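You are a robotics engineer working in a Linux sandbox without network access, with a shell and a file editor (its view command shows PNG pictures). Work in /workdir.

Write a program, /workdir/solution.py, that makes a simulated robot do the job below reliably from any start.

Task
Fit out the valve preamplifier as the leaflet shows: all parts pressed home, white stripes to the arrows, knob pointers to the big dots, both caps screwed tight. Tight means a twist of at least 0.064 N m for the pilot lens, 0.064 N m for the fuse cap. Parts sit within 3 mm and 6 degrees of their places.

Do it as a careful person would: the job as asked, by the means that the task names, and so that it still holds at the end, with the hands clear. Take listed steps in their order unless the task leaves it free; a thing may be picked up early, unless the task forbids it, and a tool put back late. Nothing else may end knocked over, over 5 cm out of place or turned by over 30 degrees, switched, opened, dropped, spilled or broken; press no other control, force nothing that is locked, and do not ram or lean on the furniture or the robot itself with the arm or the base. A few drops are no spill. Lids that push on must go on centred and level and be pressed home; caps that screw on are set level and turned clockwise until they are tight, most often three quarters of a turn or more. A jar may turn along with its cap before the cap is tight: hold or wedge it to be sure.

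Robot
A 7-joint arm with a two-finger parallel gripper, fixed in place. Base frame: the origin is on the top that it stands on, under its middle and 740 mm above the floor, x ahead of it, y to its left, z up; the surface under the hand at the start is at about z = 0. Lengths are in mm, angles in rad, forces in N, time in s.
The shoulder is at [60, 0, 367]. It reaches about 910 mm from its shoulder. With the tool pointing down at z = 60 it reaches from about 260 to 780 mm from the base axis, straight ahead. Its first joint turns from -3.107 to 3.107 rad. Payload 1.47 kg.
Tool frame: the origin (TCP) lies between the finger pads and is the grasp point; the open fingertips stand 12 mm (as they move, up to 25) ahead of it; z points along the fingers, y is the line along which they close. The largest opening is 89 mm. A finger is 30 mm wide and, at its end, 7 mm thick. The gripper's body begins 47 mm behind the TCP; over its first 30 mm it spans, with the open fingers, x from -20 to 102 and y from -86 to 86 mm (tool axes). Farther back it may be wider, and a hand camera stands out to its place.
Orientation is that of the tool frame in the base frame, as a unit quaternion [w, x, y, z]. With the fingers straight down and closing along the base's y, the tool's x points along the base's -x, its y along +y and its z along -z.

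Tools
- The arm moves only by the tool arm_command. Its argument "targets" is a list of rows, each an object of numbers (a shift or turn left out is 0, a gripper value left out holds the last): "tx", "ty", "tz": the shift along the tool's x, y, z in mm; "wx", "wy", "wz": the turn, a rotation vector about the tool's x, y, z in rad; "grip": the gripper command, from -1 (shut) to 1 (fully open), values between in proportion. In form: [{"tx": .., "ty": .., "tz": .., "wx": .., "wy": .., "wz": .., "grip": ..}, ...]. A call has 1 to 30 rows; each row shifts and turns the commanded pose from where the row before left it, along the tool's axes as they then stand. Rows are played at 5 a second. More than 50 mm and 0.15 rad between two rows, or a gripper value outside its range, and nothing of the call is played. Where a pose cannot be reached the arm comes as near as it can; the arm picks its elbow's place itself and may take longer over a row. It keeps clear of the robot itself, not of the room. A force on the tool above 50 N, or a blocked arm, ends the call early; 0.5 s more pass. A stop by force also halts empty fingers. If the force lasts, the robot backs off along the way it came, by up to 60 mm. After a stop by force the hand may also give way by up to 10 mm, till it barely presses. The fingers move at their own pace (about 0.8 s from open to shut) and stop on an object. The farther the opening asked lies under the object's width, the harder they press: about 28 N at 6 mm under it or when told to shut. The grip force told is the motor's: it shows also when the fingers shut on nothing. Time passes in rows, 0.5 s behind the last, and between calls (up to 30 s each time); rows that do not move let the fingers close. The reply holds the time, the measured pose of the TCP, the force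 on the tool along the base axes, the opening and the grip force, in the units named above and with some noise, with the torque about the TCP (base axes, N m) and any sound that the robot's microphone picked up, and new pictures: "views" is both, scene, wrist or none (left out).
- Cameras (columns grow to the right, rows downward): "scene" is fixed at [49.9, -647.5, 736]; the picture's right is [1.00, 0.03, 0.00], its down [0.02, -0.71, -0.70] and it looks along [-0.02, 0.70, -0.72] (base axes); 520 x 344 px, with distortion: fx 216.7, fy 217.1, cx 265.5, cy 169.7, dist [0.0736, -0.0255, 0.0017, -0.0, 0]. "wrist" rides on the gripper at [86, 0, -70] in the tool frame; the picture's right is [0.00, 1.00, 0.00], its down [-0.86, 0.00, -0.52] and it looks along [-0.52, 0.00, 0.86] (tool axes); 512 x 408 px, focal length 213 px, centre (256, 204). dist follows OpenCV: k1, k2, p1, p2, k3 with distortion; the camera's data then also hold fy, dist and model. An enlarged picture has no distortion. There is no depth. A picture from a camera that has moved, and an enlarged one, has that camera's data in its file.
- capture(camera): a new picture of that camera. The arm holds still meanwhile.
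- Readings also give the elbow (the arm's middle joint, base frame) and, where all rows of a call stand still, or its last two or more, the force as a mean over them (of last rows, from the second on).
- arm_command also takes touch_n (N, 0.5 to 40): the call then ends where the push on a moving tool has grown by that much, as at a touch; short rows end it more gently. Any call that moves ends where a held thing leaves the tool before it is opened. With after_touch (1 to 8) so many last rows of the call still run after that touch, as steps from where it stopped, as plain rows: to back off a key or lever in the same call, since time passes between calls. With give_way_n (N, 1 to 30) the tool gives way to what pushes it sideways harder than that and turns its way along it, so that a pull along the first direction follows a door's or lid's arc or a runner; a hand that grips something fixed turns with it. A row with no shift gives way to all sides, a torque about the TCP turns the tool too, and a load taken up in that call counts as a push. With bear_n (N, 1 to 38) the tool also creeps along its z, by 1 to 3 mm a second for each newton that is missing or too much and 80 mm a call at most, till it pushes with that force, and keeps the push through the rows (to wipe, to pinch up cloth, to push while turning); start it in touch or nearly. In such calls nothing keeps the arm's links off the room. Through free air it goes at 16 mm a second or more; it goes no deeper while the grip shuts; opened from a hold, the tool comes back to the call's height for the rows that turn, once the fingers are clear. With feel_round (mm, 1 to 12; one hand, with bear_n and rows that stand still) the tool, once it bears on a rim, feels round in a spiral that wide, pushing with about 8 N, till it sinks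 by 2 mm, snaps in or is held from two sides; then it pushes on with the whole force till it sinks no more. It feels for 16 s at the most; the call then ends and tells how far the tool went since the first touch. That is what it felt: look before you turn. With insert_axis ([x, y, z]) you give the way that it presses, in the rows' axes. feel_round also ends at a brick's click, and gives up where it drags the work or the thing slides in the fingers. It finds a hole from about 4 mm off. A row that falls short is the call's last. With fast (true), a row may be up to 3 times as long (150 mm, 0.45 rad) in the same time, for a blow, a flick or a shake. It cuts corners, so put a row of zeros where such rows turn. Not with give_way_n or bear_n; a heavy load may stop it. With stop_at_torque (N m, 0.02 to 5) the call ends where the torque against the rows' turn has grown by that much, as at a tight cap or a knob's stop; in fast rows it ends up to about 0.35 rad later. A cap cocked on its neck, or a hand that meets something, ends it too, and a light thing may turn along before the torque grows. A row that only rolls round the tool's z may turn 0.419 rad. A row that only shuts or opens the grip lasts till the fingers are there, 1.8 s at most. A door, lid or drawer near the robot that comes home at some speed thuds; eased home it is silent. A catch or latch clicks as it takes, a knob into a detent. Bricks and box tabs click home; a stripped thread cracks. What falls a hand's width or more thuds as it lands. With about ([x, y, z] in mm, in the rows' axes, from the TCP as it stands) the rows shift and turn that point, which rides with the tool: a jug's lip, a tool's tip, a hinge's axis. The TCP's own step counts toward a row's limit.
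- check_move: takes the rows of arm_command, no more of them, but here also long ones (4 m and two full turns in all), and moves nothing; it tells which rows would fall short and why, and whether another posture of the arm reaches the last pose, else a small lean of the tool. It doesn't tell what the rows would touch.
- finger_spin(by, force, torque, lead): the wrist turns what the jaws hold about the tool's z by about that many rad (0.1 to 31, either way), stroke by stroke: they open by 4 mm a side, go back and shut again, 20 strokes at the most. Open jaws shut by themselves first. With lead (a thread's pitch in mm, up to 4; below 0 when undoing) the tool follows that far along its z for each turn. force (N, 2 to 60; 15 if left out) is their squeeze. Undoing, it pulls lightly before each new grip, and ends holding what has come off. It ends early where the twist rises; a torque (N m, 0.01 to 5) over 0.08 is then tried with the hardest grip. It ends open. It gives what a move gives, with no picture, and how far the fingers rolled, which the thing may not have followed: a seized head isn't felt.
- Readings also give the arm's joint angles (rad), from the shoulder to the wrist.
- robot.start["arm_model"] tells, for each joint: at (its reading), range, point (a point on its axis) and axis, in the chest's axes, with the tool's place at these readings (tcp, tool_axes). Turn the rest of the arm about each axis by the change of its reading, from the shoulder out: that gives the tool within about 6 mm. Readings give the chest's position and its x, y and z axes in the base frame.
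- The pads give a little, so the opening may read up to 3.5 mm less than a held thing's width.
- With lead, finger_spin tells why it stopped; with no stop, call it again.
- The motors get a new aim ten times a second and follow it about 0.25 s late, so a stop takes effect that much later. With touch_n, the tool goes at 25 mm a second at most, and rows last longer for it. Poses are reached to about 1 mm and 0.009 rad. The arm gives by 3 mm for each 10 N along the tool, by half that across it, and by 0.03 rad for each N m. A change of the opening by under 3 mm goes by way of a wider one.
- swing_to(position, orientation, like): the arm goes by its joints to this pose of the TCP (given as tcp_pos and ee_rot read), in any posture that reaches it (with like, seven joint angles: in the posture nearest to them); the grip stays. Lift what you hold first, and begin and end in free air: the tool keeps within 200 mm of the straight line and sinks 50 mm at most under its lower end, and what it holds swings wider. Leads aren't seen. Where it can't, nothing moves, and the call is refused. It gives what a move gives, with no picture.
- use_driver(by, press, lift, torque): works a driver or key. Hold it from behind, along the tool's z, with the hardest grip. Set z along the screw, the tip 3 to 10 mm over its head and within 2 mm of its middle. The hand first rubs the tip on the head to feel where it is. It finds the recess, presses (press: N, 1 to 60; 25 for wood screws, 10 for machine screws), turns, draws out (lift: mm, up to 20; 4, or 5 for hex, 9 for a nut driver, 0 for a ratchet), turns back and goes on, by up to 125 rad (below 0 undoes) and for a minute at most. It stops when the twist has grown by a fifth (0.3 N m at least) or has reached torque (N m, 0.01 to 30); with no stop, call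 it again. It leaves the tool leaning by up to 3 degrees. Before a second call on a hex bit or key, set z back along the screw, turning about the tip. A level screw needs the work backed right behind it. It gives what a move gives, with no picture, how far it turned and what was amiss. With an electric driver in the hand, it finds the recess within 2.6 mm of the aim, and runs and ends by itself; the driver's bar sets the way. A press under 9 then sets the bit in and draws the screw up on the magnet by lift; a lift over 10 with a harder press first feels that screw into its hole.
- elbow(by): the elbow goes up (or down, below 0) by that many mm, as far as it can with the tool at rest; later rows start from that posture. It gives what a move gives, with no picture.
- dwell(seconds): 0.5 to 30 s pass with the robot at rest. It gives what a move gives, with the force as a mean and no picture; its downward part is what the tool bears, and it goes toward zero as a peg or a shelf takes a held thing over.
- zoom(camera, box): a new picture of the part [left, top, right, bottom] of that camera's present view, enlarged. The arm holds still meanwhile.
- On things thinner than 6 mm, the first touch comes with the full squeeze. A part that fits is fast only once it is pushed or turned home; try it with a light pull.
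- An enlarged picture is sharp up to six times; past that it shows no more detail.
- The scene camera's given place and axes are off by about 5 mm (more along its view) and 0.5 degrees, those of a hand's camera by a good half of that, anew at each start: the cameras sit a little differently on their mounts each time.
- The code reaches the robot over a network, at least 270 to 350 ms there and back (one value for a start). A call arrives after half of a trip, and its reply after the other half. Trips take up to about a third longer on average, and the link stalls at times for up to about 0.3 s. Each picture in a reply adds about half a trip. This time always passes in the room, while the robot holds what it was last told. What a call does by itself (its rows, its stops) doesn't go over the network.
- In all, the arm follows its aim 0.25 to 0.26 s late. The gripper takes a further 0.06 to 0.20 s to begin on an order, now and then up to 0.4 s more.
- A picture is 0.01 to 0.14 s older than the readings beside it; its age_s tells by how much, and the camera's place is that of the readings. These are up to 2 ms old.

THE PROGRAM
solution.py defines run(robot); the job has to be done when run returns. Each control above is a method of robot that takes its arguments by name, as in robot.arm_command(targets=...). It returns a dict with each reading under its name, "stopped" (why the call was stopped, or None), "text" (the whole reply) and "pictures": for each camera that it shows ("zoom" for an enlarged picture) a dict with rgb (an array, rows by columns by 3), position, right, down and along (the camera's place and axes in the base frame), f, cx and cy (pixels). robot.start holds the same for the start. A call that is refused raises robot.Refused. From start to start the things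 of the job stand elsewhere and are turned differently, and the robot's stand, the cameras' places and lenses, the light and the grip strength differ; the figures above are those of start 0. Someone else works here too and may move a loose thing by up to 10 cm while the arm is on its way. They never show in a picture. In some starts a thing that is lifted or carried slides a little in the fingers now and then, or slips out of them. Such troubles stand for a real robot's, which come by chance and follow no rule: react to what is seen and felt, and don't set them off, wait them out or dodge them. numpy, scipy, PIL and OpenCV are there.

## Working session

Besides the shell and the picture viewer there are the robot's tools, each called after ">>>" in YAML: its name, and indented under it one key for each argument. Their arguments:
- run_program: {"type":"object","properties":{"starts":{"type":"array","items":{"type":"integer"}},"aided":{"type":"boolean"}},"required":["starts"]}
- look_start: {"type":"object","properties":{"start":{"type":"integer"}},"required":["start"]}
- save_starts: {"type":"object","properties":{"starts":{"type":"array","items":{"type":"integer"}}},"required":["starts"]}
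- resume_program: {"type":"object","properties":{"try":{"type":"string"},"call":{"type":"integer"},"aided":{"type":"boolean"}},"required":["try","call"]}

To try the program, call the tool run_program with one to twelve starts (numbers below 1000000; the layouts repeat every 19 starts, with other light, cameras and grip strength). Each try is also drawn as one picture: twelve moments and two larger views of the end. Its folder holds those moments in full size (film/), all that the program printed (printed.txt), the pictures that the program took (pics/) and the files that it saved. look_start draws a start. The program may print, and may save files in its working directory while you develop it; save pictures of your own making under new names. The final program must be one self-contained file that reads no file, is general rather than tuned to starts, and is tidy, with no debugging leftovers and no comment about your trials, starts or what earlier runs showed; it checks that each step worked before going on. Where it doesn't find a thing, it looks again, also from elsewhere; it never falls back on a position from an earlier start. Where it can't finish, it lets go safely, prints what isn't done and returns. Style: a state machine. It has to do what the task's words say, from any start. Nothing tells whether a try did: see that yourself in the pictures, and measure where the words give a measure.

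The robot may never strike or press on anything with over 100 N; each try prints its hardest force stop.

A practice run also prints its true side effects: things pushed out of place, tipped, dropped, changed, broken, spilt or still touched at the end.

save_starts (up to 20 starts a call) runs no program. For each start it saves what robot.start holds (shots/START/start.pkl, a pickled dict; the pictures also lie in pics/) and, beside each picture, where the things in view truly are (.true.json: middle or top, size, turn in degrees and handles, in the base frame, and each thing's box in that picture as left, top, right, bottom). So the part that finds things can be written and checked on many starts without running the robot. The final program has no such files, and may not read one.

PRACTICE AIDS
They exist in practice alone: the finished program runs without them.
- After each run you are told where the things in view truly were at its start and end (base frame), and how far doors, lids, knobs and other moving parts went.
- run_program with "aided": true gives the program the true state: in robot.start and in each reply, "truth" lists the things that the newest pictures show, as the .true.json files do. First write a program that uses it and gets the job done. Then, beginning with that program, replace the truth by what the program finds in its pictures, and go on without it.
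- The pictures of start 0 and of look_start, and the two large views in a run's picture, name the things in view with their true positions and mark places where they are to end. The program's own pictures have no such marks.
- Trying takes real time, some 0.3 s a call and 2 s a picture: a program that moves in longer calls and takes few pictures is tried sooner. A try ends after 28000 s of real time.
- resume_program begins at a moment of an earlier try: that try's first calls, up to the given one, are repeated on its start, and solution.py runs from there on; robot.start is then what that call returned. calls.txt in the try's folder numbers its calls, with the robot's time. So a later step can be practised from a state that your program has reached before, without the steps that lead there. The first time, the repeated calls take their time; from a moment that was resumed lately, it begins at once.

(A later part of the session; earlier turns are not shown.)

```bash
cd /workdir; cat src/70_job.py
```

```text
# ----------------------------------------------------------------------- job

class State(Enum):
    SURVEY = auto()
    CHOOSE = auto()
    SEARCH = auto()
    LOOK = auto()
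    PLAN = auto()
    MAKE_ROOM = auto()
    SHIFT_CHASSIS = auto()
    PICK = auto()
    CARRY = auto()
    PUT = auto()
    TIGHTEN = auto()
    PRESS = auto()
    CHECK = auto()
    RECOVER = auto()
    REPLAN = auto()
    FINISH = auto()
    END = auto()


MOST_LOOKS, MOST_SEARCHES, MOST_SETBACKS, MOST_CHASSIS_SHIFTS, MOST_REFITS = 20, 3, 6, 6, 2
HIGHEST_COST, COST_OF_FAILURE = 9.0, 1.5
SEATING_FORCE, TIGHT_TORQUE, LEAST_SCREWING, THREAD_PITCH = 11.0, 0.1, 8.5, 1.5
MOST_TWIST, MOST_HEIGHT = 4.5 * DEG, 2.2


class Job:
    """The state machine. Each state has a method of its name, which gives the next state."""

    def __init__(self, robot):
        self.arm, self.place = Arm(robot), Workplace()
        self.pilot = Pilot(self.arm, self.place)
        self.eye = Eye(self.pilot)
        self.seat = self.part = self.plan = self.held = None
        self.early, self.stuck, self.failed = [], [], []
        self.tries, self.setbacks, self.pressed = Counter(), 0, False

    def run(self):
        state = State.SURVEY
        while state is not State.END:
            try:
                state = getattr(self, "on_" + state.name.lower())()
            except (Trouble, self.arm.robot.Refused) as trouble:
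                print(f"{state.name.lower()}: {trouble}")
                self.setbacks += 1
                self.failed += [self.plan] * (state in (State.PICK, State.CARRY, State.PUT))
                state = State.END if state is State.FINISH else State.RECOVER if self.setbacks <= MOST_SETBACKS else State.FINISH

    def may_try(self, what, most):
        """Counts a try at something; tells whether it is one of the first so many."""
        self.tries[what] += 1
        return self.tries[what] <= most

    # Finding the next part and a way to move it

    def on_survey(self):
        if not self.eye.survey():
            return State.FINISH
        self.early = hemmed_in_later(self.place)
        print("early", [part.kind for part in self.early])  # DEBUG
        return State.CHOOSE

    def on_choose(self):
        """Takes up an open seat of the first step that is not done, and a part for it."""
        place = self.place
        open_ = place.open_seats()
        if not open_:
            return State.FINISH
        step = next(step for step in STEPS if open_[0] in step)
        self.seat = min((seat for seat in step if seat in open_), key=lambda seat: self.tries[seat] // 4)
        self.setbacks, self.stuck = 0, []
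        if place.lack_of_room(place.chassis.pose) > 2 and self.may_try((step[0], "shift"), 1):
            return State.SHIFT_CHASSIS
        loose = place.loose()
        self.part = next(iter([part for part in loose if part in self.early] + [part for part in loose if part.kind == self.seat.kind]), None)
        print("==", self.seat.name, "t", round(self.arm.reply["t"]))  # DEBUG
        return State.LOOK if self.part else State.SEARCH

    def on_search(self):
        """Looks over the whole bench again for the part that the seat needs."""
        kind = self.seat.kind
        if not self.may_try(kind, MOST_SEARCHES):
            return State.FINISH
        self.eye.seek_everywhere(kind, SWEEPS[self.tries[kind] % 2])
        return State.CHOOSE

    def on_look(self):
        if not self.may_try(self.seat, MOST_LOOKS):
            return State.FINISH
        guess, self.part = self.part, self.eye.study(self.part)
        self.place.forget(guess)
        if self.part:
            self.place.note(self.part)
        if self.part and self.part.kind == guess.kind:
            return State.PLAN
        if guess.sure or (guess.merit > 0.14 and not guess.fallen):
            self.eye.seek(guess.kind, guess.middle, 130)
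        return State.CHOOSE

    def on_plan(self):
        """Finds a way to bring the part to its seat, or else to a place from which it can be taken better."""
        planner, part = Planner(self.place, self.part), self.part
        wanted = part.kind == self.seat.kind and part.marked
        choices = [(lambda: [seat_target(self.place, self.seat)] * wanted, 0), (planner.standing_targets, 1.3), (planner.lying_targets, 3.2)]
        for again in (False, True):
            self.pilot.straighten(anyway=again)
            self.plan, bound = None, HIGHEST_COST
            for targets, least in choices[:2 if part.stands else 3]:
                if bound > least + 0.7 * part.moves:
                    better = sorted((plan for plan in planner.plans(targets()) if self.rating(plan) < bound), key=self.rating)
                    self.plan = next(filter(self.is_possible, better), self.plan)
                    bound = self.rating(self.plan) if self.plan else bound
            if self.plan:
                g = part.pose.inverse() @ self.plan.take  # DEBUG
                print(" plan %.1f" % self.plan.cost, "seat" if self.plan.target.seat else self.plan.target.pose.p.round(), "slant %.0f" % (angle_between(g.R[:, 2], -Z) / DEG), "gap", self.plan.gap, "w", self.plan.width)  # DEBUG
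                return State.PICK
        print(" no plan; take cost %.1f" % planner.take_cost)  # DEBUG
        LOG.append(("noplan", world_of(self.place), part))  # DEBUG
        return State.MAKE_ROOM

    def rating(self, plan):
        """A plan's cost, and more for each one like it that has failed."""
        return plan.cost + COST_OF_FAILURE * sum(alike(plan.take, other.take) or alike(plan.put, other.put) for other in self.failed)

    def hovers(self, plan):
        """The poses above where the part is taken and where it is put, at which the hand's swings end."""
        relief, hand = self.pilot.relief(), hand_points(round(plan.opening))
        load = (plan.put.inverse() @ plan.goal).out(self.part.shape.skin())
        return (self.pilot.hover(plan.take.shifted(40 * way_out(plan.take.R)), hand, relief),
                self.pilot.hover(plan.put.shifted(Z * (plan.target.depth + 25)), np.r_[hand, load], relief))

    def is_possible(self, plan):
        first, second = self.hovers(plan)
        second, last = (self.pilot.flipping_pose(second),) * 2 if needs_flip(second.p, second.R) else (second, plan.put)
        relief, hand = self.pilot.relief(), hand_points(round(plan.opening))
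        legs = [self.pilot.route(*ends, hand, relief) for ends in ((self.arm.pose, first), (first, second))]
        return all(legs) and self.arm.can_follow(plan.opening, legs[0] + [plan.take], legs[1] + [last])

    # Making room

    def on_make_room(self):
        """Frees a part that cannot be taken: by moving a neighbour first, or else by pushing the part."""
        place, part = self.place, self.part
        self.stuck.append(part)
        enough = min(Planner(place, part).take_cost, HIGHEST_COST - 2) - 1
        for other in sorted((other for other in place.loose() if other not in self.stuck), key=lambda other: norm(other.middle - part.middle))[:4]:
            if Planner(place, part, place.solids([part, other])).take_cost < enough:
                print(" neighbour", other.kind)  # DEBUG
                self.part = other
                return State.LOOK
        for part in [part for part in self.stuck if part in place.loose()]:
            outcome = self.shove(part_pushes(place, part), 12)
            if outcome:
                place.forget(part)
                self.part = replace(part, pose=outcome, fallen=True)
                place.note(self.part)
                return State.LOOK
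        return State.CHOOSE

    def on_shift_chassis(self):
        """Pushes the chassis a little, as a seat is too near the robot."""
        place, chassis = self.place, self.place.chassis
        outcome = self.shove(chassis_pushes(place), 40)
        if outcome is None:
            return State.CHOOSE
        chassis.pose = outcome
        if not self.eye.find_again(chassis):
            raise Trouble("the chassis is not to be seen")
        print(" lack %.1f" % place.lack_of_room(chassis.pose), place.chassis_home.gap(chassis.pose))  # DEBUG
        return State.SHIFT_CHASSIS if place.lack_of_room(chassis.pose) > 2 and self.may_try("shift", MOST_CHASSIS_SHIFTS) else State.CHOOSE

    def shove(self, pushes, force):
        """Does the first of these pushes that the arm can do; gives its outcome, or None if there is none."""
        arm, pilot, hand = self.arm, self.pilot, hand_points(SHUT)
        pilot.straighten(anyway=True)
        for push in pushes[:12]:
            back, relief = -push.start.R[:, 2], pilot.relief()
            route = pilot.route(arm.pose, pilot.hover(push.start.shifted(40 * back), hand, relief), hand, relief)
            if route and arm.can_follow(SHUT, route + [push.start], [push.start.shifted(push.shift)]):
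                print(" push %.1f" % push.cost, push.start.p.round(), push.shift.round(), back.round(2))  # DEBUG
                pilot.travel(route[-1], SHUT)
                if not arm.close_in(push.start, back, (40,), 20.0) or not arm.close_in(push.start, back, (15, 0), touch_n=6):
                    raise Trouble(f"the fingers met something on their way to a push: {arm.hindrance}")
                end = push.start.shifted(push.shift)
                for _ in range(4):
                    if arm.pose.gap(end)[0] < 3 or not arm.follow([end], 4.0, touch_n=force):
                        break
                    print(" pushed", (arm.pose.p - push.start.p).round(1), arm.force, arm.hindrance)  # DEBUG
                print(" pushed", (arm.pose.p - push.start.p).round(1), arm.force, arm.hindrance)  # DEBUG
                arm.ease_off()
                arm.close_in(arm.pose.shifted(-5 * unit(push.shift)), back, (0, 40), 10.0)
                pilot.rise()
                return push.outcome
        print(" no push among", len(pushes))  # DEBUG
        return None

    # Moving a part

    def on_pick(self):
        arm, plan = self.arm, self.plan
        self.pilot.travel(self.hovers(plan)[0], plan.opening)
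        part = self.eye.still_there(self.part)
        if part is None:
            return State.LOOK
        take, way = part.pose @ self.part.pose.inverse() @ plan.take, way_out(plan.take.R)
        if not (arm.close_in(take, way, (40,), 20.0) and arm.close_in(take, way, (20, 4, 1, 0), touch_n=6)) or norm(arm.pose.p - take.p) > 3:
            raise Trouble(f"the fingers did not get to the {part.kind}: {arm.hindrance}")
        print(" take miss", (arm.pose.p - take.p).round(1), end="")  # DEBUG
        arm.grip(0)
        print(" width", arm.width, "force", arm.force, arm.reply["grip_force"])  # DEBUG
        if not self.holds():
            arm.grip(plan.opening)
            raise Trouble(f"the fingers did not close on the {part.kind}")
        self.place.forget(self.part)
        self.hold(replace(part, pose=between_pads(arm.pose.inverse() @ part.pose)))
        self.eye.hand_picture(self.held)  # DEBUG
        if not arm.shift(way * 30, 10.0):
            raise Trouble(f"the {part.kind} did not come up: {arm.hindrance}")
        return State.CARRY

    def hold(self, part):
        """Notes what is in the hand, in the tool's frame."""
        self.held, self.place.in_hand = part, part and part.kind
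        self.pilot.load = part.pose.out(part.shape.skin()) if part else np.zeros((0, 3))

    def holds(self):
        return -4.5 < self.arm.width - self.plan.width < 5

    def let_go(self):
        """Opens the fingers a little and draws them off the part."""
        arm = self.arm
        arm.ease_off()
        arm.grip(self.plan.width + 2 * RELEASE_GAP)
        self.hold(None)
        arm.shift(way_out(arm.pose.R) * 30, 10.0)
        self.pilot.rise()

    @property
    def carried(self):
        """The part in the hand, in the base frame."""
        return replace(self.held, pose=self.arm.pose @ self.held.pose)

    @property
    def put_pose(self):
        return self.plan.goal @ self.held.pose.inverse()

    def height_left(self):
        return self.arm.pose.p[2] - self.put_pose.p[2]

    def on_carry(self):
        """Brings the part just above its target, and measures there where that is and how the part sits in the hand."""
        arm, plan, target, fixture = self.arm, self.plan, self.plan.target, self.plan.target.fixture
        self.pilot.go_above(self.put_pose.shifted(Z * (target.depth + 25)))
        if fixture and not self.eye.stayed(fixture, self.carried.solid):
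            before, aimed_at = fixture.pose, plan.goal
            if not self.eye.find_again(fixture):
                raise Trouble(f"the place for the {self.held.kind} is not to be seen")
            plan.goal = fixture.pose @ before.inverse() @ aimed_at
            if norm(plan.goal.p - aimed_at.p) > 10:
                raise Trouble(f"the place for the {self.held.kind} has moved")
            self.pilot.go_above(self.put_pose.shifted(Z * (target.depth + 25)))
        if not arm.close_in(self.put_pose, Z, (target.depth + 20,), touch_n=5) or not self.holds():
            raise Trouble(f"the {self.held.kind} did not arrive above its place")
        before = self.put_pose
        self.hold(self.eye.in_hand(self.held))
        shift, twist = before.gap(self.put_pose)
        if shift > 6 or twist > 7 * DEG:
            raise Trouble(f"the {self.held.kind} has shifted in the fingers")
        return State.PUT

    def on_put(self):
        arm, target, put = self.arm, self.plan.target, self.put_pose
        snaps, arm.news = target.seat is not None and target.seat.snaps, ""

        def arrived():
            return "heard: snap" in arm.news if snaps else self.height_left() < 2.5

        free = arm.close_in(put, Z, (target.depth + 9, target.depth + 4), touch_n=5)
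        print(" trim", end="")  # DEBUG
        free = free and arm.trim(put.shifted(Z * (target.depth + 3)), touch_n=5)
        if free and arm.close_in(put, Z, np.arange(17, target.depth - 6, 20)[::-1], 4.0, touch_n=5):
            arm.follow([put.shifted(-Z * (6 if snaps else 0 if target.seat and target.seat.short else 3))], 1.5, touch_n=SEATING_FORCE if snaps else 3)
        print(" put", (arm.pose.p - put.p).round(1), arm.force, "snap" in arm.news, end="")  # DEBUG
        if target.depth and not arrived() and self.holds():
            if self.height_left() < 4:
                arm.follow([put.shifted(-Z * 9)], 1.5, touch_n=SEATING_FORCE)
            else:
                arm.ease_off()
                arm.call("arm_command", targets=[{}] * 3, bear_n=SEATING_FORCE, feel_round=4, insert_axis=(-Z @ arm.pose.R).tolist())
            print(" felt", (arm.pose.p - put.p).round(1), arm.force, "snap" in arm.news, str(arm.reply["stopped"])[:90], end="")  # DEBUG
        print()  # DEBUG
        if not self.holds() or not (arrived() or self.height_left() < 5):
            raise Trouble(f"the {self.held.kind} did not go in")
        if target.screwed:
            return State.TIGHTEN
        if not target.seat:
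            self.place.note(replace(self.held, pose=self.plan.goal, moves=self.held.moves + 1))
            self.let_go()
            return State.CHOOSE
        home = snaps and arrived()
        self.leave_in_seat()
        return State.CHECK if home else State.PRESS

    def leave_in_seat(self):
        self.place.fitted.append(self.seat)
        self.failed, self.pressed = [], False
        self.let_go()

    def on_tighten(self):
        """Screws a cap down. One that binds early or never gets tight is taken off again."""
        arm, rolled = self.arm, 0.0
        arm.ease_off()
        for _ in range(3):
            arm.call("finger_spin", by=8.0, lead=THREAD_PITCH, torque=TIGHT_TORQUE, force=20)
            rolled += abs(float(re.search(r"fingers rolled: (\S+)", arm.reply["text"])[1]))
            print(" spin", (arm.pose.p - self.put_pose.p).round(1), rolled, arm.reply["stopped"])  # DEBUG
            if "rose" in arm.reply["text"]:
                break
        least = LEAST_SCREWING if self.may_try((self.seat, "screw"), 1) else LEAST_SCREWING / 2
        if "rose to the torque" in arm.reply["text"] and rolled > least:
            self.leave_in_seat()
            return State.CHECK
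        arm.call("finger_spin", by=-min(rolled + 4, 30), lead=-THREAD_PITCH, force=30)
        arm.grip(0)
        raise Trouble(f"the {self.held.kind} did not screw down as it should")

    # Making sure

    def on_press(self):
        """Presses a part home from above with the fingers shut, and feels how high it stands."""
        arm, part = self.arm, self.place.fitted_part(self.seat)
        press, self.pressed = press_pose(self.place, part), True
        if press is None:
            return State.CHECK
        self.pilot.go_above(press.shifted(Z * 30), SHUT)
        if arm.close_in(press, Z, (20, 14), touch_n=5):
            arm.follow([press.shifted(-Z * 8)], 1.5, touch_n=SEATING_FORCE + 4 if self.seat.snaps else 5)
        height = arm.pose.p[2] - press.p[2]
        print(" pressed", (arm.pose.p - press.p).round(1), arm.force)  # DEBUG
        arm.follow([press.shifted(Z * 50)], 20.0)
        arm.grip(50)
        if abs(height) < MOST_HEIGHT + 1:
            return State.CHECK
        return self.reopen_seat(replace(part, pose=part.pose.shifted(Z * max(height, 0))))

    def on_check(self):
        """Looks whether the part sits home and, if it has a mark, faces the right way."""
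        due, seen = self.place.fitted_part(self.seat), self.eye.inspect(self.seat)
        if not self.pressed and not self.seat.screwed and (seen is None or seen.pose.p[2] > due.pose.p[2] + MOST_HEIGHT):
            return State.PRESS
        if seen and seen.marked and due.pose.gap(seen.pose)[1] > MOST_TWIST and self.may_try((self.seat, "refit"), MOST_REFITS):
            return self.reopen_seat(due)
        return State.CHOOSE

    def reopen_seat(self, part):
        """Counts what is in the seat as a loose part again."""
        print(f"the {self.seat.name} does not sit right")
        self.place.fitted.remove(self.seat)
        self.part = replace(part, sure=True, merit=1.0, fallen=True)
        self.place.note(self.part)
        return State.LOOK

    # When something has gone wrong

    def on_recover(self):
        """Backs off, and goes on from how things then stand."""
        arm, place = self.arm, self.place
        lost, lost_at = place.in_hand if self.held and not self.holds() else None, arm.pose.p
        print(" recover", arm.pose.p.round(), arm.force, arm.width, arm.reply["stopped"], arm.reply["joint angles"], self.held and off_truth(self.carried))  # DEBUG
        if lost:
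            self.hold(None)
        arm.shift((Z if self.held else way_out(arm.pose.R)) * 40, 10.0)
        if not place.chassis:
            return State.SURVEY
        self.pilot.rise()
        self.pilot.straighten(anyway=True)
        if lost:
            self.eye.seek(lost, lost_at, 200)
        return State.REPLAN if self.held else State.CHOOSE

    def on_replan(self):
        """Finds a new way for the part in the hand: to its seat once more, after that to some free place."""
        planner, tool, width = Planner(self.place, self.carried), self.arm.pose, self.plan.width
        again = [seat_target(self.place, self.seat)] * (self.plan.target.seat is not None and self.setbacks < 3)
        plans = planner.plans_as_held(tool, width, again) or planner.plans_as_held(tool, width, planner.standing_targets() + planner.lying_targets())
        if not plans:
            return State.FINISH
        self.plan = min(plans, key=lambda plan: plan.cost + COST_OF_FAILURE * sum(alike(plan.put, other.put) for other in self.failed))
        print(" replan %.1f" % self.plan.cost, "seat" if self.plan.target.seat else self.plan.goal.p.round())  # DEBUG
        return State.CARRY

    def on_finish(self):
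        """Lets go, takes the hand clear, and says what is not done."""
        undone = [seat.name for seat in self.place.open_seats()]
        print("Not done: " + ", ".join(undone) if undone else "All parts are fitted.")
        if self.held:
            self.arm.shift(-Z * self.arm.pose.p[2], 10.0, touch_n=4)
            self.let_go()
        self.arm.shift(Z * max(260 - self.arm.pose.p[2], 0))
        return State.END


def between_pads(pose):
    """A pose in the tool's frame as the closing pads leave it: centred between them, its axis along them."""
    return Pose(pose.p * vec(1, 0, 1), axes_from(pose.R[:, 2] * vec(1, 0, 1), pose.R[:, 0]))


def run(robot):
    Job(robot).run()
```

```bash
cd /workdir; cat src/45_workplace.py src/50_grips.py src/55_pushes.py
```

```text
# ----------------------------------------------------------------- workplace

@dataclass(eq=False)
class Seat:
    """A place for a part. Its foot first meets something at the height rim, and ends at the height home.

    Where the fingers cannot follow it that far, they let go so many mm short and press it from above.
    """
    name: str
    kind: str
    place: tuple
    rim: float
    home: float
    facing: float = None
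    screwed: bool = False
    short: float = 0.0

    @property
    def snaps(self):
        return not self.screwed and not self.short

    def part(self, chassis):
        """Its part as it is to sit, on a chassis with this pose."""
        return Part(self.kind, chassis @ upright((*self.place, self.home), self.facing or 0.0))

    def lack_of_room(self, chassis):
        """By how many mm it is too near the robot: for its part, for the fingers round that, or for an upright hand."""
        foot, shape = chassis.out((*self.place, self.home)), SHAPES[self.kind]
        need = shape.radius + (27 if self.home + shape.height < 110 else 5)
        return max(need - BASE_PLATE.distance(foot), (NEAREST_FLIPPED - stretch(foot)) * self.screwed, 0.0)


TO_ARROW, TO_BIG_DOT = -np.pi / 2, np.pi / 2


def socket(name, kind, index):
    return Seat(name, kind, SOCKETS[index], SOCKET_TOP, 56.0, TO_ARROW)


STEPS = [
    [socket("left power valve", "power valve", 0), socket("right power valve", "power valve", 1), socket("rectifier", "rectifier", 2)],
    [socket(f"{side} pre valve", "pre valve", 4 + k) for k, side in enumerate(("left", "middle", "right"))],
    [Seat(f"{side} shield", "shield", SOCKETS[4 + k], 133.0, 54.3) for k, side in enumerate(("left", "middle", "right"))],
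    [socket("input transformer", "input transformer", 3), socket("output transformer", "output transformer", 7)],
    [Seat(f"{name} knob", f"{colour} knob", place, 70.0, 56.2, TO_BIG_DOT)
     for name, colour, place in zip(("gain", "bass", "treble", "level"), ("black", "red", "red", "black"), SHAFTS)],
    [Seat("bulb", "bulb", LAMP, 69.0, 54.5), Seat("fuse", "fuse", FUSE_HOLDER, 75.0, 54.0, short=8.0)],
    [Seat("pilot lens", "lens", LAMP, 82.0, 62.3, screwed=True), Seat("fuse cap", "fuse cap", FUSE_HOLDER, 86.0, 69.9, screwed=True)],
]
SEATS = [seat for step in STEPS for seat in step]
RACK_DEPTH = RACK_TOP - 13.5


class Workplace:
    """What is known of the bench and of the things on it."""

    def __init__(self):
        self.chassis = self.rack = self.stand = self.leaflet = self.chart = self.bare = self.bench = None
        self.guesses, self.fitted, self.in_hand, self.chassis_home = [], [], None, None

    def open_seats(self):
        return [seat for seat in SEATS if seat not in self.fitted]

    def fitted_part(self, seat):
        return seat.part(self.chassis.pose)

    def fitted_solids(self, chassis):
        return [seat.part(chassis).solid for seat in self.fitted]

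    def lack_of_room(self, chassis):
        return max(seat.lack_of_room(chassis) for seat in self.open_seats())

    def missing(self, kind):
        return sum(seat.kind == kind and seat not in self.fitted for seat in SEATS) - (kind == self.in_hand)

    def loose(self):
        """The likeliest guesses that agree with one another and with the number of parts."""
        chosen = []
        for part in sorted(self.guesses, key=lambda part: (part.sure, part.merit), reverse=True):
            if sum(other.kind == part.kind for other in chosen) < self.missing(part.kind) and \
                    not any(map(part.clashes, chosen)):
                chosen.append(part)
        return chosen

    def forget(self, part):
        """Drops a guess and its rivals."""
        self.guesses = [other for other in self.guesses if not other.clashes(part)]

    def note(self, part):
        """Puts a part that was seen from close by, or put down, in the place of its rivals."""
        self.forget(part)
        self.guesses.append(part)

    def unfitted(self, guesses):
        return [guess for guess in guesses if not any(guess.clashes(self.fitted_part(seat)) for seat in self.fitted)]

    def furniture(self):
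        fixtures = [solid for fixture in (self.chassis, self.rack, self.stand) if fixture for solid in fixture.solids]
        return ROBOT_SOLIDS + fixtures + (leaflet_solids(self.leaflet) if self.leaflet else [])

    def on_bench(self, points, margin):
        return self.chart.at(ndimage.distance_transform_edt(self.bench) * self.chart.cell, points) > margin

    def solids(self, without=()):
        if not self.chassis:
            return ROBOT_SOLIDS
        return self.furniture() + self.fitted_solids(self.chassis.pose) + [part.solid for part in self.loose() if part not in without]

    def screens(self, part):
        """What may stand between the camera and a part."""
        return [solid for solid in self.solids([part]) if solid.distance(part.middle) > 0.0]

    def take_stock(self, pictures):
        """Finds the furniture round the chassis, and the bare bench."""
        chart, screens = Chart(self.chassis.pose.p, 720, 4.0), self.chassis.solids[:2]
        self.chart, self.bare = chart, chart.mean(pictures, lambda picture: 1 - strangeness(picture.tints()), 0)
        self.bench = ndimage.binary_closing(ndimage.binary_opening(self.bare > 0.6, iterations=2), np.ones((3, 3)), 30)
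        from_chassis = screens[0].distance(chart.points)
        self.rack = find_block(RACK_MARKS, pictures, chart, from_chassis > 50, screens)
        from_rack = self.rack.solids[0].distance(chart.points) if self.rack else np.inf
        self.stand = find_block(STAND_MARKS, pictures, chart, (from_chassis > 10) & (from_rack > 10), screens)
        self.leaflet = find_leaflet(pictures, chart, self.bare, (from_chassis > 40) & (from_rack > 20))

    def block_for(self, kind):
        return self.rack if SHAPES[kind].has_pins else self.stand if kind == "fuse" else None

    def holes(self, kind):
        """Where the foot of such a part is when it stands in one of the blocks."""
        block = self.block_for(kind)
        places = [(*place, RACK_DEPTH) for place in RACK_HOLES] if block is self.rack else STAND_HOLES
        return block.pose.out(places) if block else np.zeros((0, 3))

    def search(self, pictures, kinds, middle, radius, fallen=False, count=5):
        """Guesses for these kinds of part within a circle. One that has fallen may rest anywhere, any way up."""
        chart, screens = Chart(middle, radius + 60, 3.0), [solid for solid in self.furniture() if solid.bound > 50]
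        pictures = [picture.reduced(middle, 1.3) if radius < 100 else picture for picture in pictures]
        clues = {picture: Clues(picture, screens) for picture in pictures}
        filled = lru_cache(None)(lambda z: chart.mean(pictures, lambda picture: clues[picture].foreign(), z))
        ground = Relief(self.furniture(), middle, radius + 60, 3.0, (0,))
        places = chart.points[norm((chart.points - middle)[..., :2]) < radius]
        places = places[(ground.height(places) < (115 if fallen else 21)) & (stretch(places) < 900)]
        places = places[(self.chart.at(self.bench, places) > 0.5) | (ground.height(places) > 0)]
        found, lots = [], np.array_split(places, len(places) // 6000 + 1)
        for kind in kinds:
            shape, holes = SHAPES[kind], self.holes(kind)
            holes = holes[norm((holes - middle)[:, :2]) < radius]
            found += best_guesses(kind, [(holes, np.tile(Z, (len(holes), 1)))], clues.values(), count)
            for axes in [[Z]] * (fallen or kind != "fuse") + [[-Z]] * fallen + [level(SIDES)] * (fallen or shape.has_pins):
                rests = (resting(shape, lot, np.array(axes), ground, lambda points, z: chart.at(filled(z), points)) for lot in lots)
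                found += best_guesses(kind, rests, clues.values(), count)
        return self.unfitted(found)


def resting(shape, places, ways, ground, filled):
    """Feet and axes of a part that rests at these places, its axis these ways, where the pictures show something."""
    axes, middles = np.repeat(ways, len(places), 0), np.tile(places, (len(ways), 1))
    floors = np.max([ground.height(middles + end * shape.height * axes) for end in (-0.25, 0, 0.25)], 0)
    rise = shape.radius if abs(ways[0, 2]) < 0.5 else shape.height / 2
    feet, raised = middles + np.outer(floors + rise, Z) - axes * shape.height / 2, floors > RACK_TOP
    for start, end, paint in shape.paints:
        if paint not in MIRRORS:
            along = (start[1] + end[1]) / 2
            kept = raised | (filled(feet + axes * along, 10 * round((rise + ways[0, 2] * (along - shape.height / 2)) / 10)) > 0.4)
            feet, axes, raised = feet[kept], axes[kept], raised[kept]
    return feet, axes


# ------------------------------------------------------------ choosing a grip

MARGINS, MARGIN_COSTS = (2, 4, 8, 14), (1.0, 0.35, 0.1, 0.0)
TAKE_GAPS, RELEASE_GAP = (7.0, 3.5), 3.5


@dataclass
class Grips:
    """Ways to hold a part at one width: the tool's places p and axes R in the part's frame, and how poor each hold is."""
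    width: float
    p: np.ndarray
    R: np.ndarray
    cost: np.ndarray

    def some(self, which):
        return Grips(self.width, self.p[which], self.R[which], self.cost[which])

    def around(self, pose, sides):
        """The tool's places and axes for each grip from each of these sides of a part."""
        axes = pose.R @ turn(np.outer(sides, Z))
        return pose.p + np.einsum("sij,gj->gsi", axes, self.p), axes @ self.R[:, None]


def contact_length(waist, tool):
    """Over how many mm the pads lie on this waist; their rims count less."""
    radius, low, high = waist
    x, _, z = tool.into(np.outer(np.arange(low + 0.5, high), Z)).T
    depth = fingertip(2 * radius) - z
    return np.sum(np.clip(np.min([16 - np.abs(x), depth, 39 - depth], 0) / 5, 0, 1))


@lru_cache(None)
def grips_of(shape, waist):
    radius, low, high = waist
    skin, heights, found = shape.skin(), np.linspace(low, high, min(int((high - low) / 2), 6) + 1), {}
    for slant, height, depth in product(np.arange(-135, 136, 15) * DEG, heights, (-10, -6, -3, 0, 3, 6, 10, 15)):
        axes = turn(Y * slant) @ STRAIGHT_DOWN
        tool = Pose(Z * height - axes[:, 2] * (fingertip(2 * radius) - depth), axes)
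        contact, points = contact_length(waist, tool), tool.into(skin)
        wide = points[np.abs(points[:, 1]) > radius + 0.5]
        if contact > 3 and min(solid.distance(points).min() for solid in HAND_BODY) > 4 and \
                all(np.all(solid.distance(wide) > 2) for solid in finger_solids(2 * radius)):
            found[(slant, *np.round(tool.p / 2))] = tool.p, tool.R, contact, abs(slant)
    p, R, contacts, slants = map(np.array, zip(*found.values()))
    loose = np.maximum(1 - contacts / min(26, contacts[slants == slants.min()].max()), 0)
    return Grips(2 * radius, p, R, 3 * loose ** 2 + 0.5 * slants + 0.3 * shape.waists.index(waist))


def way_out(R):
    """The steepest way along which the open pads slide off what is between them."""
    return unit(square_to(R[..., 1], Z))


def crampedness(room):
    return np.where(room > 0, np.interp(room, MARGINS, MARGIN_COSTS), np.inf)


def sides_of(pose):
    """Angles round a part, of which one points straight up if it lies."""
    return SIDES + heading_of(pose.R[2])


def cheapest(costs, count):
    """The flat indices of the lowest finite costs."""
    return np.argsort(costs, None)[:min(np.isfinite(costs).sum(), count)]


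@dataclass
class Target:
    """Where a part is to be put: its pose at the end, and how much higher its foot first meets something."""
    pose: Pose
    depth: float = 0.0
    cost: float = 0.0
    fixture: Fixture = None
    seat: Seat = None

    @property
    def keyed(self):
        return self.seat is not None and self.seat.facing is not None

    @property
    def screwed(self):
        return self.seat is not None and self.seat.screwed


@dataclass
class Plan:
    """The tool's poses for taking and putting a part, the part's pose in the end, its width, and the gap with which the fingers come."""
    take: Pose
    put: Pose
    goal: Pose
    width: float
    gap: float
    target: Target
    cost: float

    @property
    def opening(self):
        return self.width + 2 * self.gap


def best_first(plans):
    return list(islice(unlike(sorted(plans, key=lambda plan: plan.cost), lambda plan: [plan.take, plan.put]), 8))


class Planner:
    """Chooses how to hold a part, and where to put it down if it cannot go to its seat in one move."""

    def __init__(self, place, part, solids=None):
        self.place, self.part, self.solids = place, part, solids or place.solids([part])

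    def relief(self, pose):
        return Relief(self.solids, pose.p, 380, 1.0, MARGINS, 1.5)

    def costs(self, grips, pose, sides, gap, strain_of=strain):
        """How awkward and how cramped each grip is from each side; infinite where it cannot be taken."""
        (p, R), relief = grips.around(pose, sides), self.relief(pose)
        costs, hand = strain_of(p, R), hand_points(round(grips.width), round(grips.width + 2 * gap))
        for points, out, weight in ((hand[::9], 0, 0.01), (hand, 0, 0.7), (hand, 30, 0.3)):
            left = np.isfinite(costs)
            costs[left] += weight * crampedness(relief.clearance(points, p[left] + out * way_out(R[left]), R[left]))
        return costs

    def put_costs(self, grips, target, sides):
        costs = self.costs(grips, target.pose, sides, RELEASE_GAP, strain_with_flip) + target.cost
        if target.screwed:
            relief, hand, spun = self.relief(target.pose), hand_points(round(grips.width + 9)), wrist_axes(0.0, SIDES, 0 * Z)
            for k, (p, R) in enumerate(zip(grips.p, grips.R)):
                costs[k] += crampedness(R[2, 2] < -0.997 and relief.clearance(hand, np.tile(target.pose.out(p - 4 * Z), (36, 1)), spun).min())
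        return costs

    def onward(self, grips, takes, gaps, sides, targets):
        """The best plans that begin with these grips, given what it costs to take each from each side."""
        found = []
        for target in targets:
            put_sides = sides if target.keyed else sides_of(target.pose)
            puts = self.put_costs(grips, target, put_sides)
            ends = np.indices(takes.shape)[1] if target.keyed else np.repeat(puts.argmin(1)[:, None], len(sides), 1)
            costs = takes + np.take_along_axis(puts, ends, 1)
            for k, side in zip(*np.unravel_index(cheapest(costs, 60), costs.shape)):
                take, put = (pose @ upright(0 * Z, angle) @ Pose(grips.p[k], grips.R[k])
                             for pose, angle in ((self.part.pose, sides[side]), (target.pose, put_sides[ends[k, side]])))
                found.append(Plan(take, put, put @ take.inverse() @ self.part.pose, grips.width, gaps[k, side], target, costs[k, side]))
        return found

    @cached_property
    def takes(self):
        """For each waist, the grips that can be taken best, with their costs and gaps from each side."""
        found = []
        for waist in self.part.shape.waists:
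            grips = grips_of(self.part.shape, waist)
            costs = np.array([self.costs(grips, self.part.pose, sides_of(self.part.pose), gap) + 0.4 * k for k, gap in enumerate(TAKE_GAPS)])
            gaps, costs = np.take(TAKE_GAPS, costs.argmin(0)), costs.min(0) + grips.cost[:, None]
            best = cheapest(costs.min(1), 150)
            found += [(grips.some(best), costs[best], gaps[best])] * (len(best) > 0)
        return found

    @property
    def take_cost(self):
        return min([costs.min() for _, costs, _ in self.takes], default=np.inf)

    def plans(self, targets):
        """Plans for moving the part to one of these targets, the best first."""
        return best_first(plan for takes in self.takes for plan in self.onward(*takes, sides_of(self.part.pose), targets))

    def plans_as_held(self, tool, width, targets):
        """The same for a part that the tool, at this pose, already holds."""
        grip, nothing = self.part.pose.inverse() @ tool, np.zeros((1, 1))
        return best_first(self.onward(Grips(width, grip.p[None], grip.R[None], nothing[0]), nothing, nothing, nothing[0], targets))

    def free_spots(self, count):
        """Places on the bare bench with much room round them, in easy reach and not far from the part."""
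        points = self.place.chart.points[::3, ::3].reshape(-1, 3)
        points = points[self.place.on_bench(points, 90) & (np.abs(stretch(points) - 480) < 170) & (np.abs(bearing(points)) < 2)]
        room = np.min([solid.distance(points + Z * 10) for solid in self.solids], 0)
        worth = np.minimum(room, 130) - 0.15 * np.abs(stretch(points) - 500) - 0.04 * norm(points - self.part.middle)
        spots = []
        for k in np.argsort(-worth):
            if len(spots) < count and room[k] > 45 and all(norm(points[k] - spot) > 90 for spot in spots):
                spots.append(points[k])
        return spots

    def standing_targets(self):
        """Free holes of the blocks and free spots on the bench."""
        holes = [hole for hole in self.place.holes(self.part.kind) if all(solid.distance(hole + Z * 38) > 22 for solid in self.solids)]
        holes.sort(key=lambda hole: abs(stretch(hole) - 520))
        targets = [Target(upright(hole), 13.5, 1.2, self.place.block_for(self.part.kind)) for hole in holes[:4]]
        return targets + [Target(upright(spot), cost=2.0 if targets else 1.2) for spot in self.free_spots(2)]

    def lying_targets(self):
        """Ways to lay the part on the bench from which it can be stood up well."""
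        shape = self.part.shape
        return [Target(Pose(spot + Z * shape.radius - axis * shape.height / 2, axes_from(axis, Z)), cost=2.4)
                for spot in self.free_spots(2) for axis in level(bearing(spot) + vec(-90, -60, 60, 90) * DEG)]


def seat_target(place, seat):
    return Target(place.fitted_part(seat).pose.shifted(Z * seat.short), seat.rim - seat.home - seat.short, 0.0, place.chassis, seat)


def hemmed_in_later(place):
    """The loose parts that are much harder to take once the chassis has filled up to their step."""
    found = []
    for part in place.loose():
        last = max(k for k, step in enumerate(STEPS) if any(seat.kind == part.kind for seat in step))
        fitted = [place.fitted_part(seat).solid for step in STEPS[:last + 1] for seat in step]
        later = Planner(place, part, place.furniture() + fitted).take_cost
        if later > 3 and later > Planner(place, part, place.furniture()).take_cost + 1.5:
            found.append(part)
    return found


# ------------------------------------------------------------ choosing a push

PUSH_LEANS = np.array([0 * Z] + [slant * level(side) for slant in (0.3, 0.6, 0.8) for side in np.arange(8) * np.pi / 4])
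CHASSIS_LEEWAY, CHASSIS_GYRATION = (42.0, 22 * DEG), 130.0


@dataclass
class Push:
    """A push with the shut fingers: the tool's pose before they touch, its shift from there, and where the thing is to end."""
    start: Pose
    shift: np.ndarray
    outcome: Pose
    cost: float


def push_at(body, others, point, way, length, heights, outcome, cost):
    """The best ways to push a body, on the line through this point of it, with the fingertips at one of these heights."""
    hand, side = hand_points(SHUT), bearing(point)
    leans, quarters, heights = map(np.array, zip(*product(PUSH_LEANS, range(4), heights)))
    R = wrist_axes(side, heading_of(way) - side + quarters * np.pi / 2, leans)
    p = point * vec(1, 1, 0) + np.outer(heights, Z) - 150 * way - fingertip(SHUT) * R[..., 2]
    gaps = body.entry(p[:, None] + hand @ R.transpose(0, 2, 1), way)
    by_the_tips = np.isfinite(gaps.min(1)) & (hand[gaps.argmin(1), 2] > 0)
    p = p + np.outer(np.where(by_the_tips, gaps.min(1) - 5, 0), way)
    shift, relief = way * (length + 5), Relief(others, point, 380, 1.0, MARGINS, 1.5)
    costs = np.where(by_the_tips, cost + 0.02 * heights + 0.3 * norm(leans) + 0.2 * (quarters % 2 == 0), np.inf)
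    for stop in (p - 40 * R[..., 2], p, p + shift / 2, p + shift):
        costs += 0.3 * (strain(stop, R) + crampedness(relief.clearance(hand, stop, R)))
    return [Push(Pose(p[k], R[k]), shift, outcome, costs[k]) for k in cheapest(costs, 3)]


def slides_freely(place, skin, start, outcome, others):
    """Whether a thing with these points on it stays on the bench and gets no nearer to anything that it nearly touches."""
    rooms = np.array([[solid.distance(start.blend(outcome, share).out(skin)).min() for solid in others] for share in np.linspace(0, 1, 4)])
    return place.on_bench(outcome.p, 40) and np.all(rooms > np.minimum(rooms[0] - 0.5, 4))


def part_pushes(place, part):
    """Pushes that bring a part to where it can be taken, the best first."""
    others, top, found = place.solids([part]), 2 * part.middle[2], []
    heights = [height for height in (6, 13, 21, 29) if height < (max(0.3 * top, 7) if part.stands else top - 4)]
    ways = level(SIDES[::4] if part.stands else heading_of(part.axis) + np.arange(4) * np.pi / 2)
    for way, length in product(ways, (18, 35, 60)):
        outcome = part.pose.shifted(way * length)
        if heights and slides_freely(place, part.shape.skin(), part.pose, outcome, others):
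            pushes = push_at(part.solid, others, part.middle, way, length, heights, outcome, length / 200)
            then = Planner(place, replace(part, pose=outcome), others).take_cost if pushes else np.inf
            found += [replace(push, cost=push.cost + then) for push in pushes if then < np.inf]
    return sorted(found, key=lambda push: push.cost)


def chassis_pushes(place):
    """Pushes that bring the open seats farther from the robot and leave the chassis near its place, the best first."""
    def fault(pose):
        used = np.divide(place.chassis_home.gap(pose), CHASSIS_LEEWAY)
        return place.lack_of_room(pose) + 8 * np.sum(used ** 2) if used.max() < 1 else np.inf

    pose, body, found = place.chassis.pose, place.chassis.solids[0], []
    others = [solid for solid in place.solids() if norm(solid.pose.p - body.pose.p) > 0]
    beside = [solid for solid in others if solid is not BASE_PLATE and body.distance(solid.pose.p * vec(1, 1, 0) + Z) > 0]
    for mark, length in product(rectangle(165, 100, 0, 25.0), (8, 15, 24, 36)):
        point, way = pose.out(mark[:3]), pose.R @ np.cross(Z, mark[3:])
        lever = np.cross(point - pose.p, way)[2]
        outcome = pose.nudged(length / (1 + (lever / CHASSIS_GYRATION) ** 2) * np.r_[way, Z * lever / CHASSIS_GYRATION ** 2])
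        gain = fault(pose) - fault(outcome)
        if gain > 0.5 and slides_freely(place, rectangle(165, 100, 10)[:, :3], pose, outcome, beside):
            found += push_at(body, others, point, way, length, (25, 42), outcome, 0.1 * length - 0.3 * gain)
    return sorted(found, key=lambda push: push.cost)


def press_pose(place, part):
    """The tool's best pose with the shut fingers on top of a part in its seat."""
    p = np.tile(part.pose.out(Z * (part.shape.height + fingertip(SHUT))), (len(SIDES), 1))
    R, relief = wrist_axes(bearing(p[0]), SIDES, 0 * Z), Relief(place.solids(), p[0], 380, 1.0, MARGINS, 1.5)
    costs = strain_with_flip(p, R) + crampedness(relief.clearance(hand_points(SHUT), p + 2 * Z, R))
    return next((Pose(p[k], R[k]) for k in cheapest(costs, 1)), None)
```

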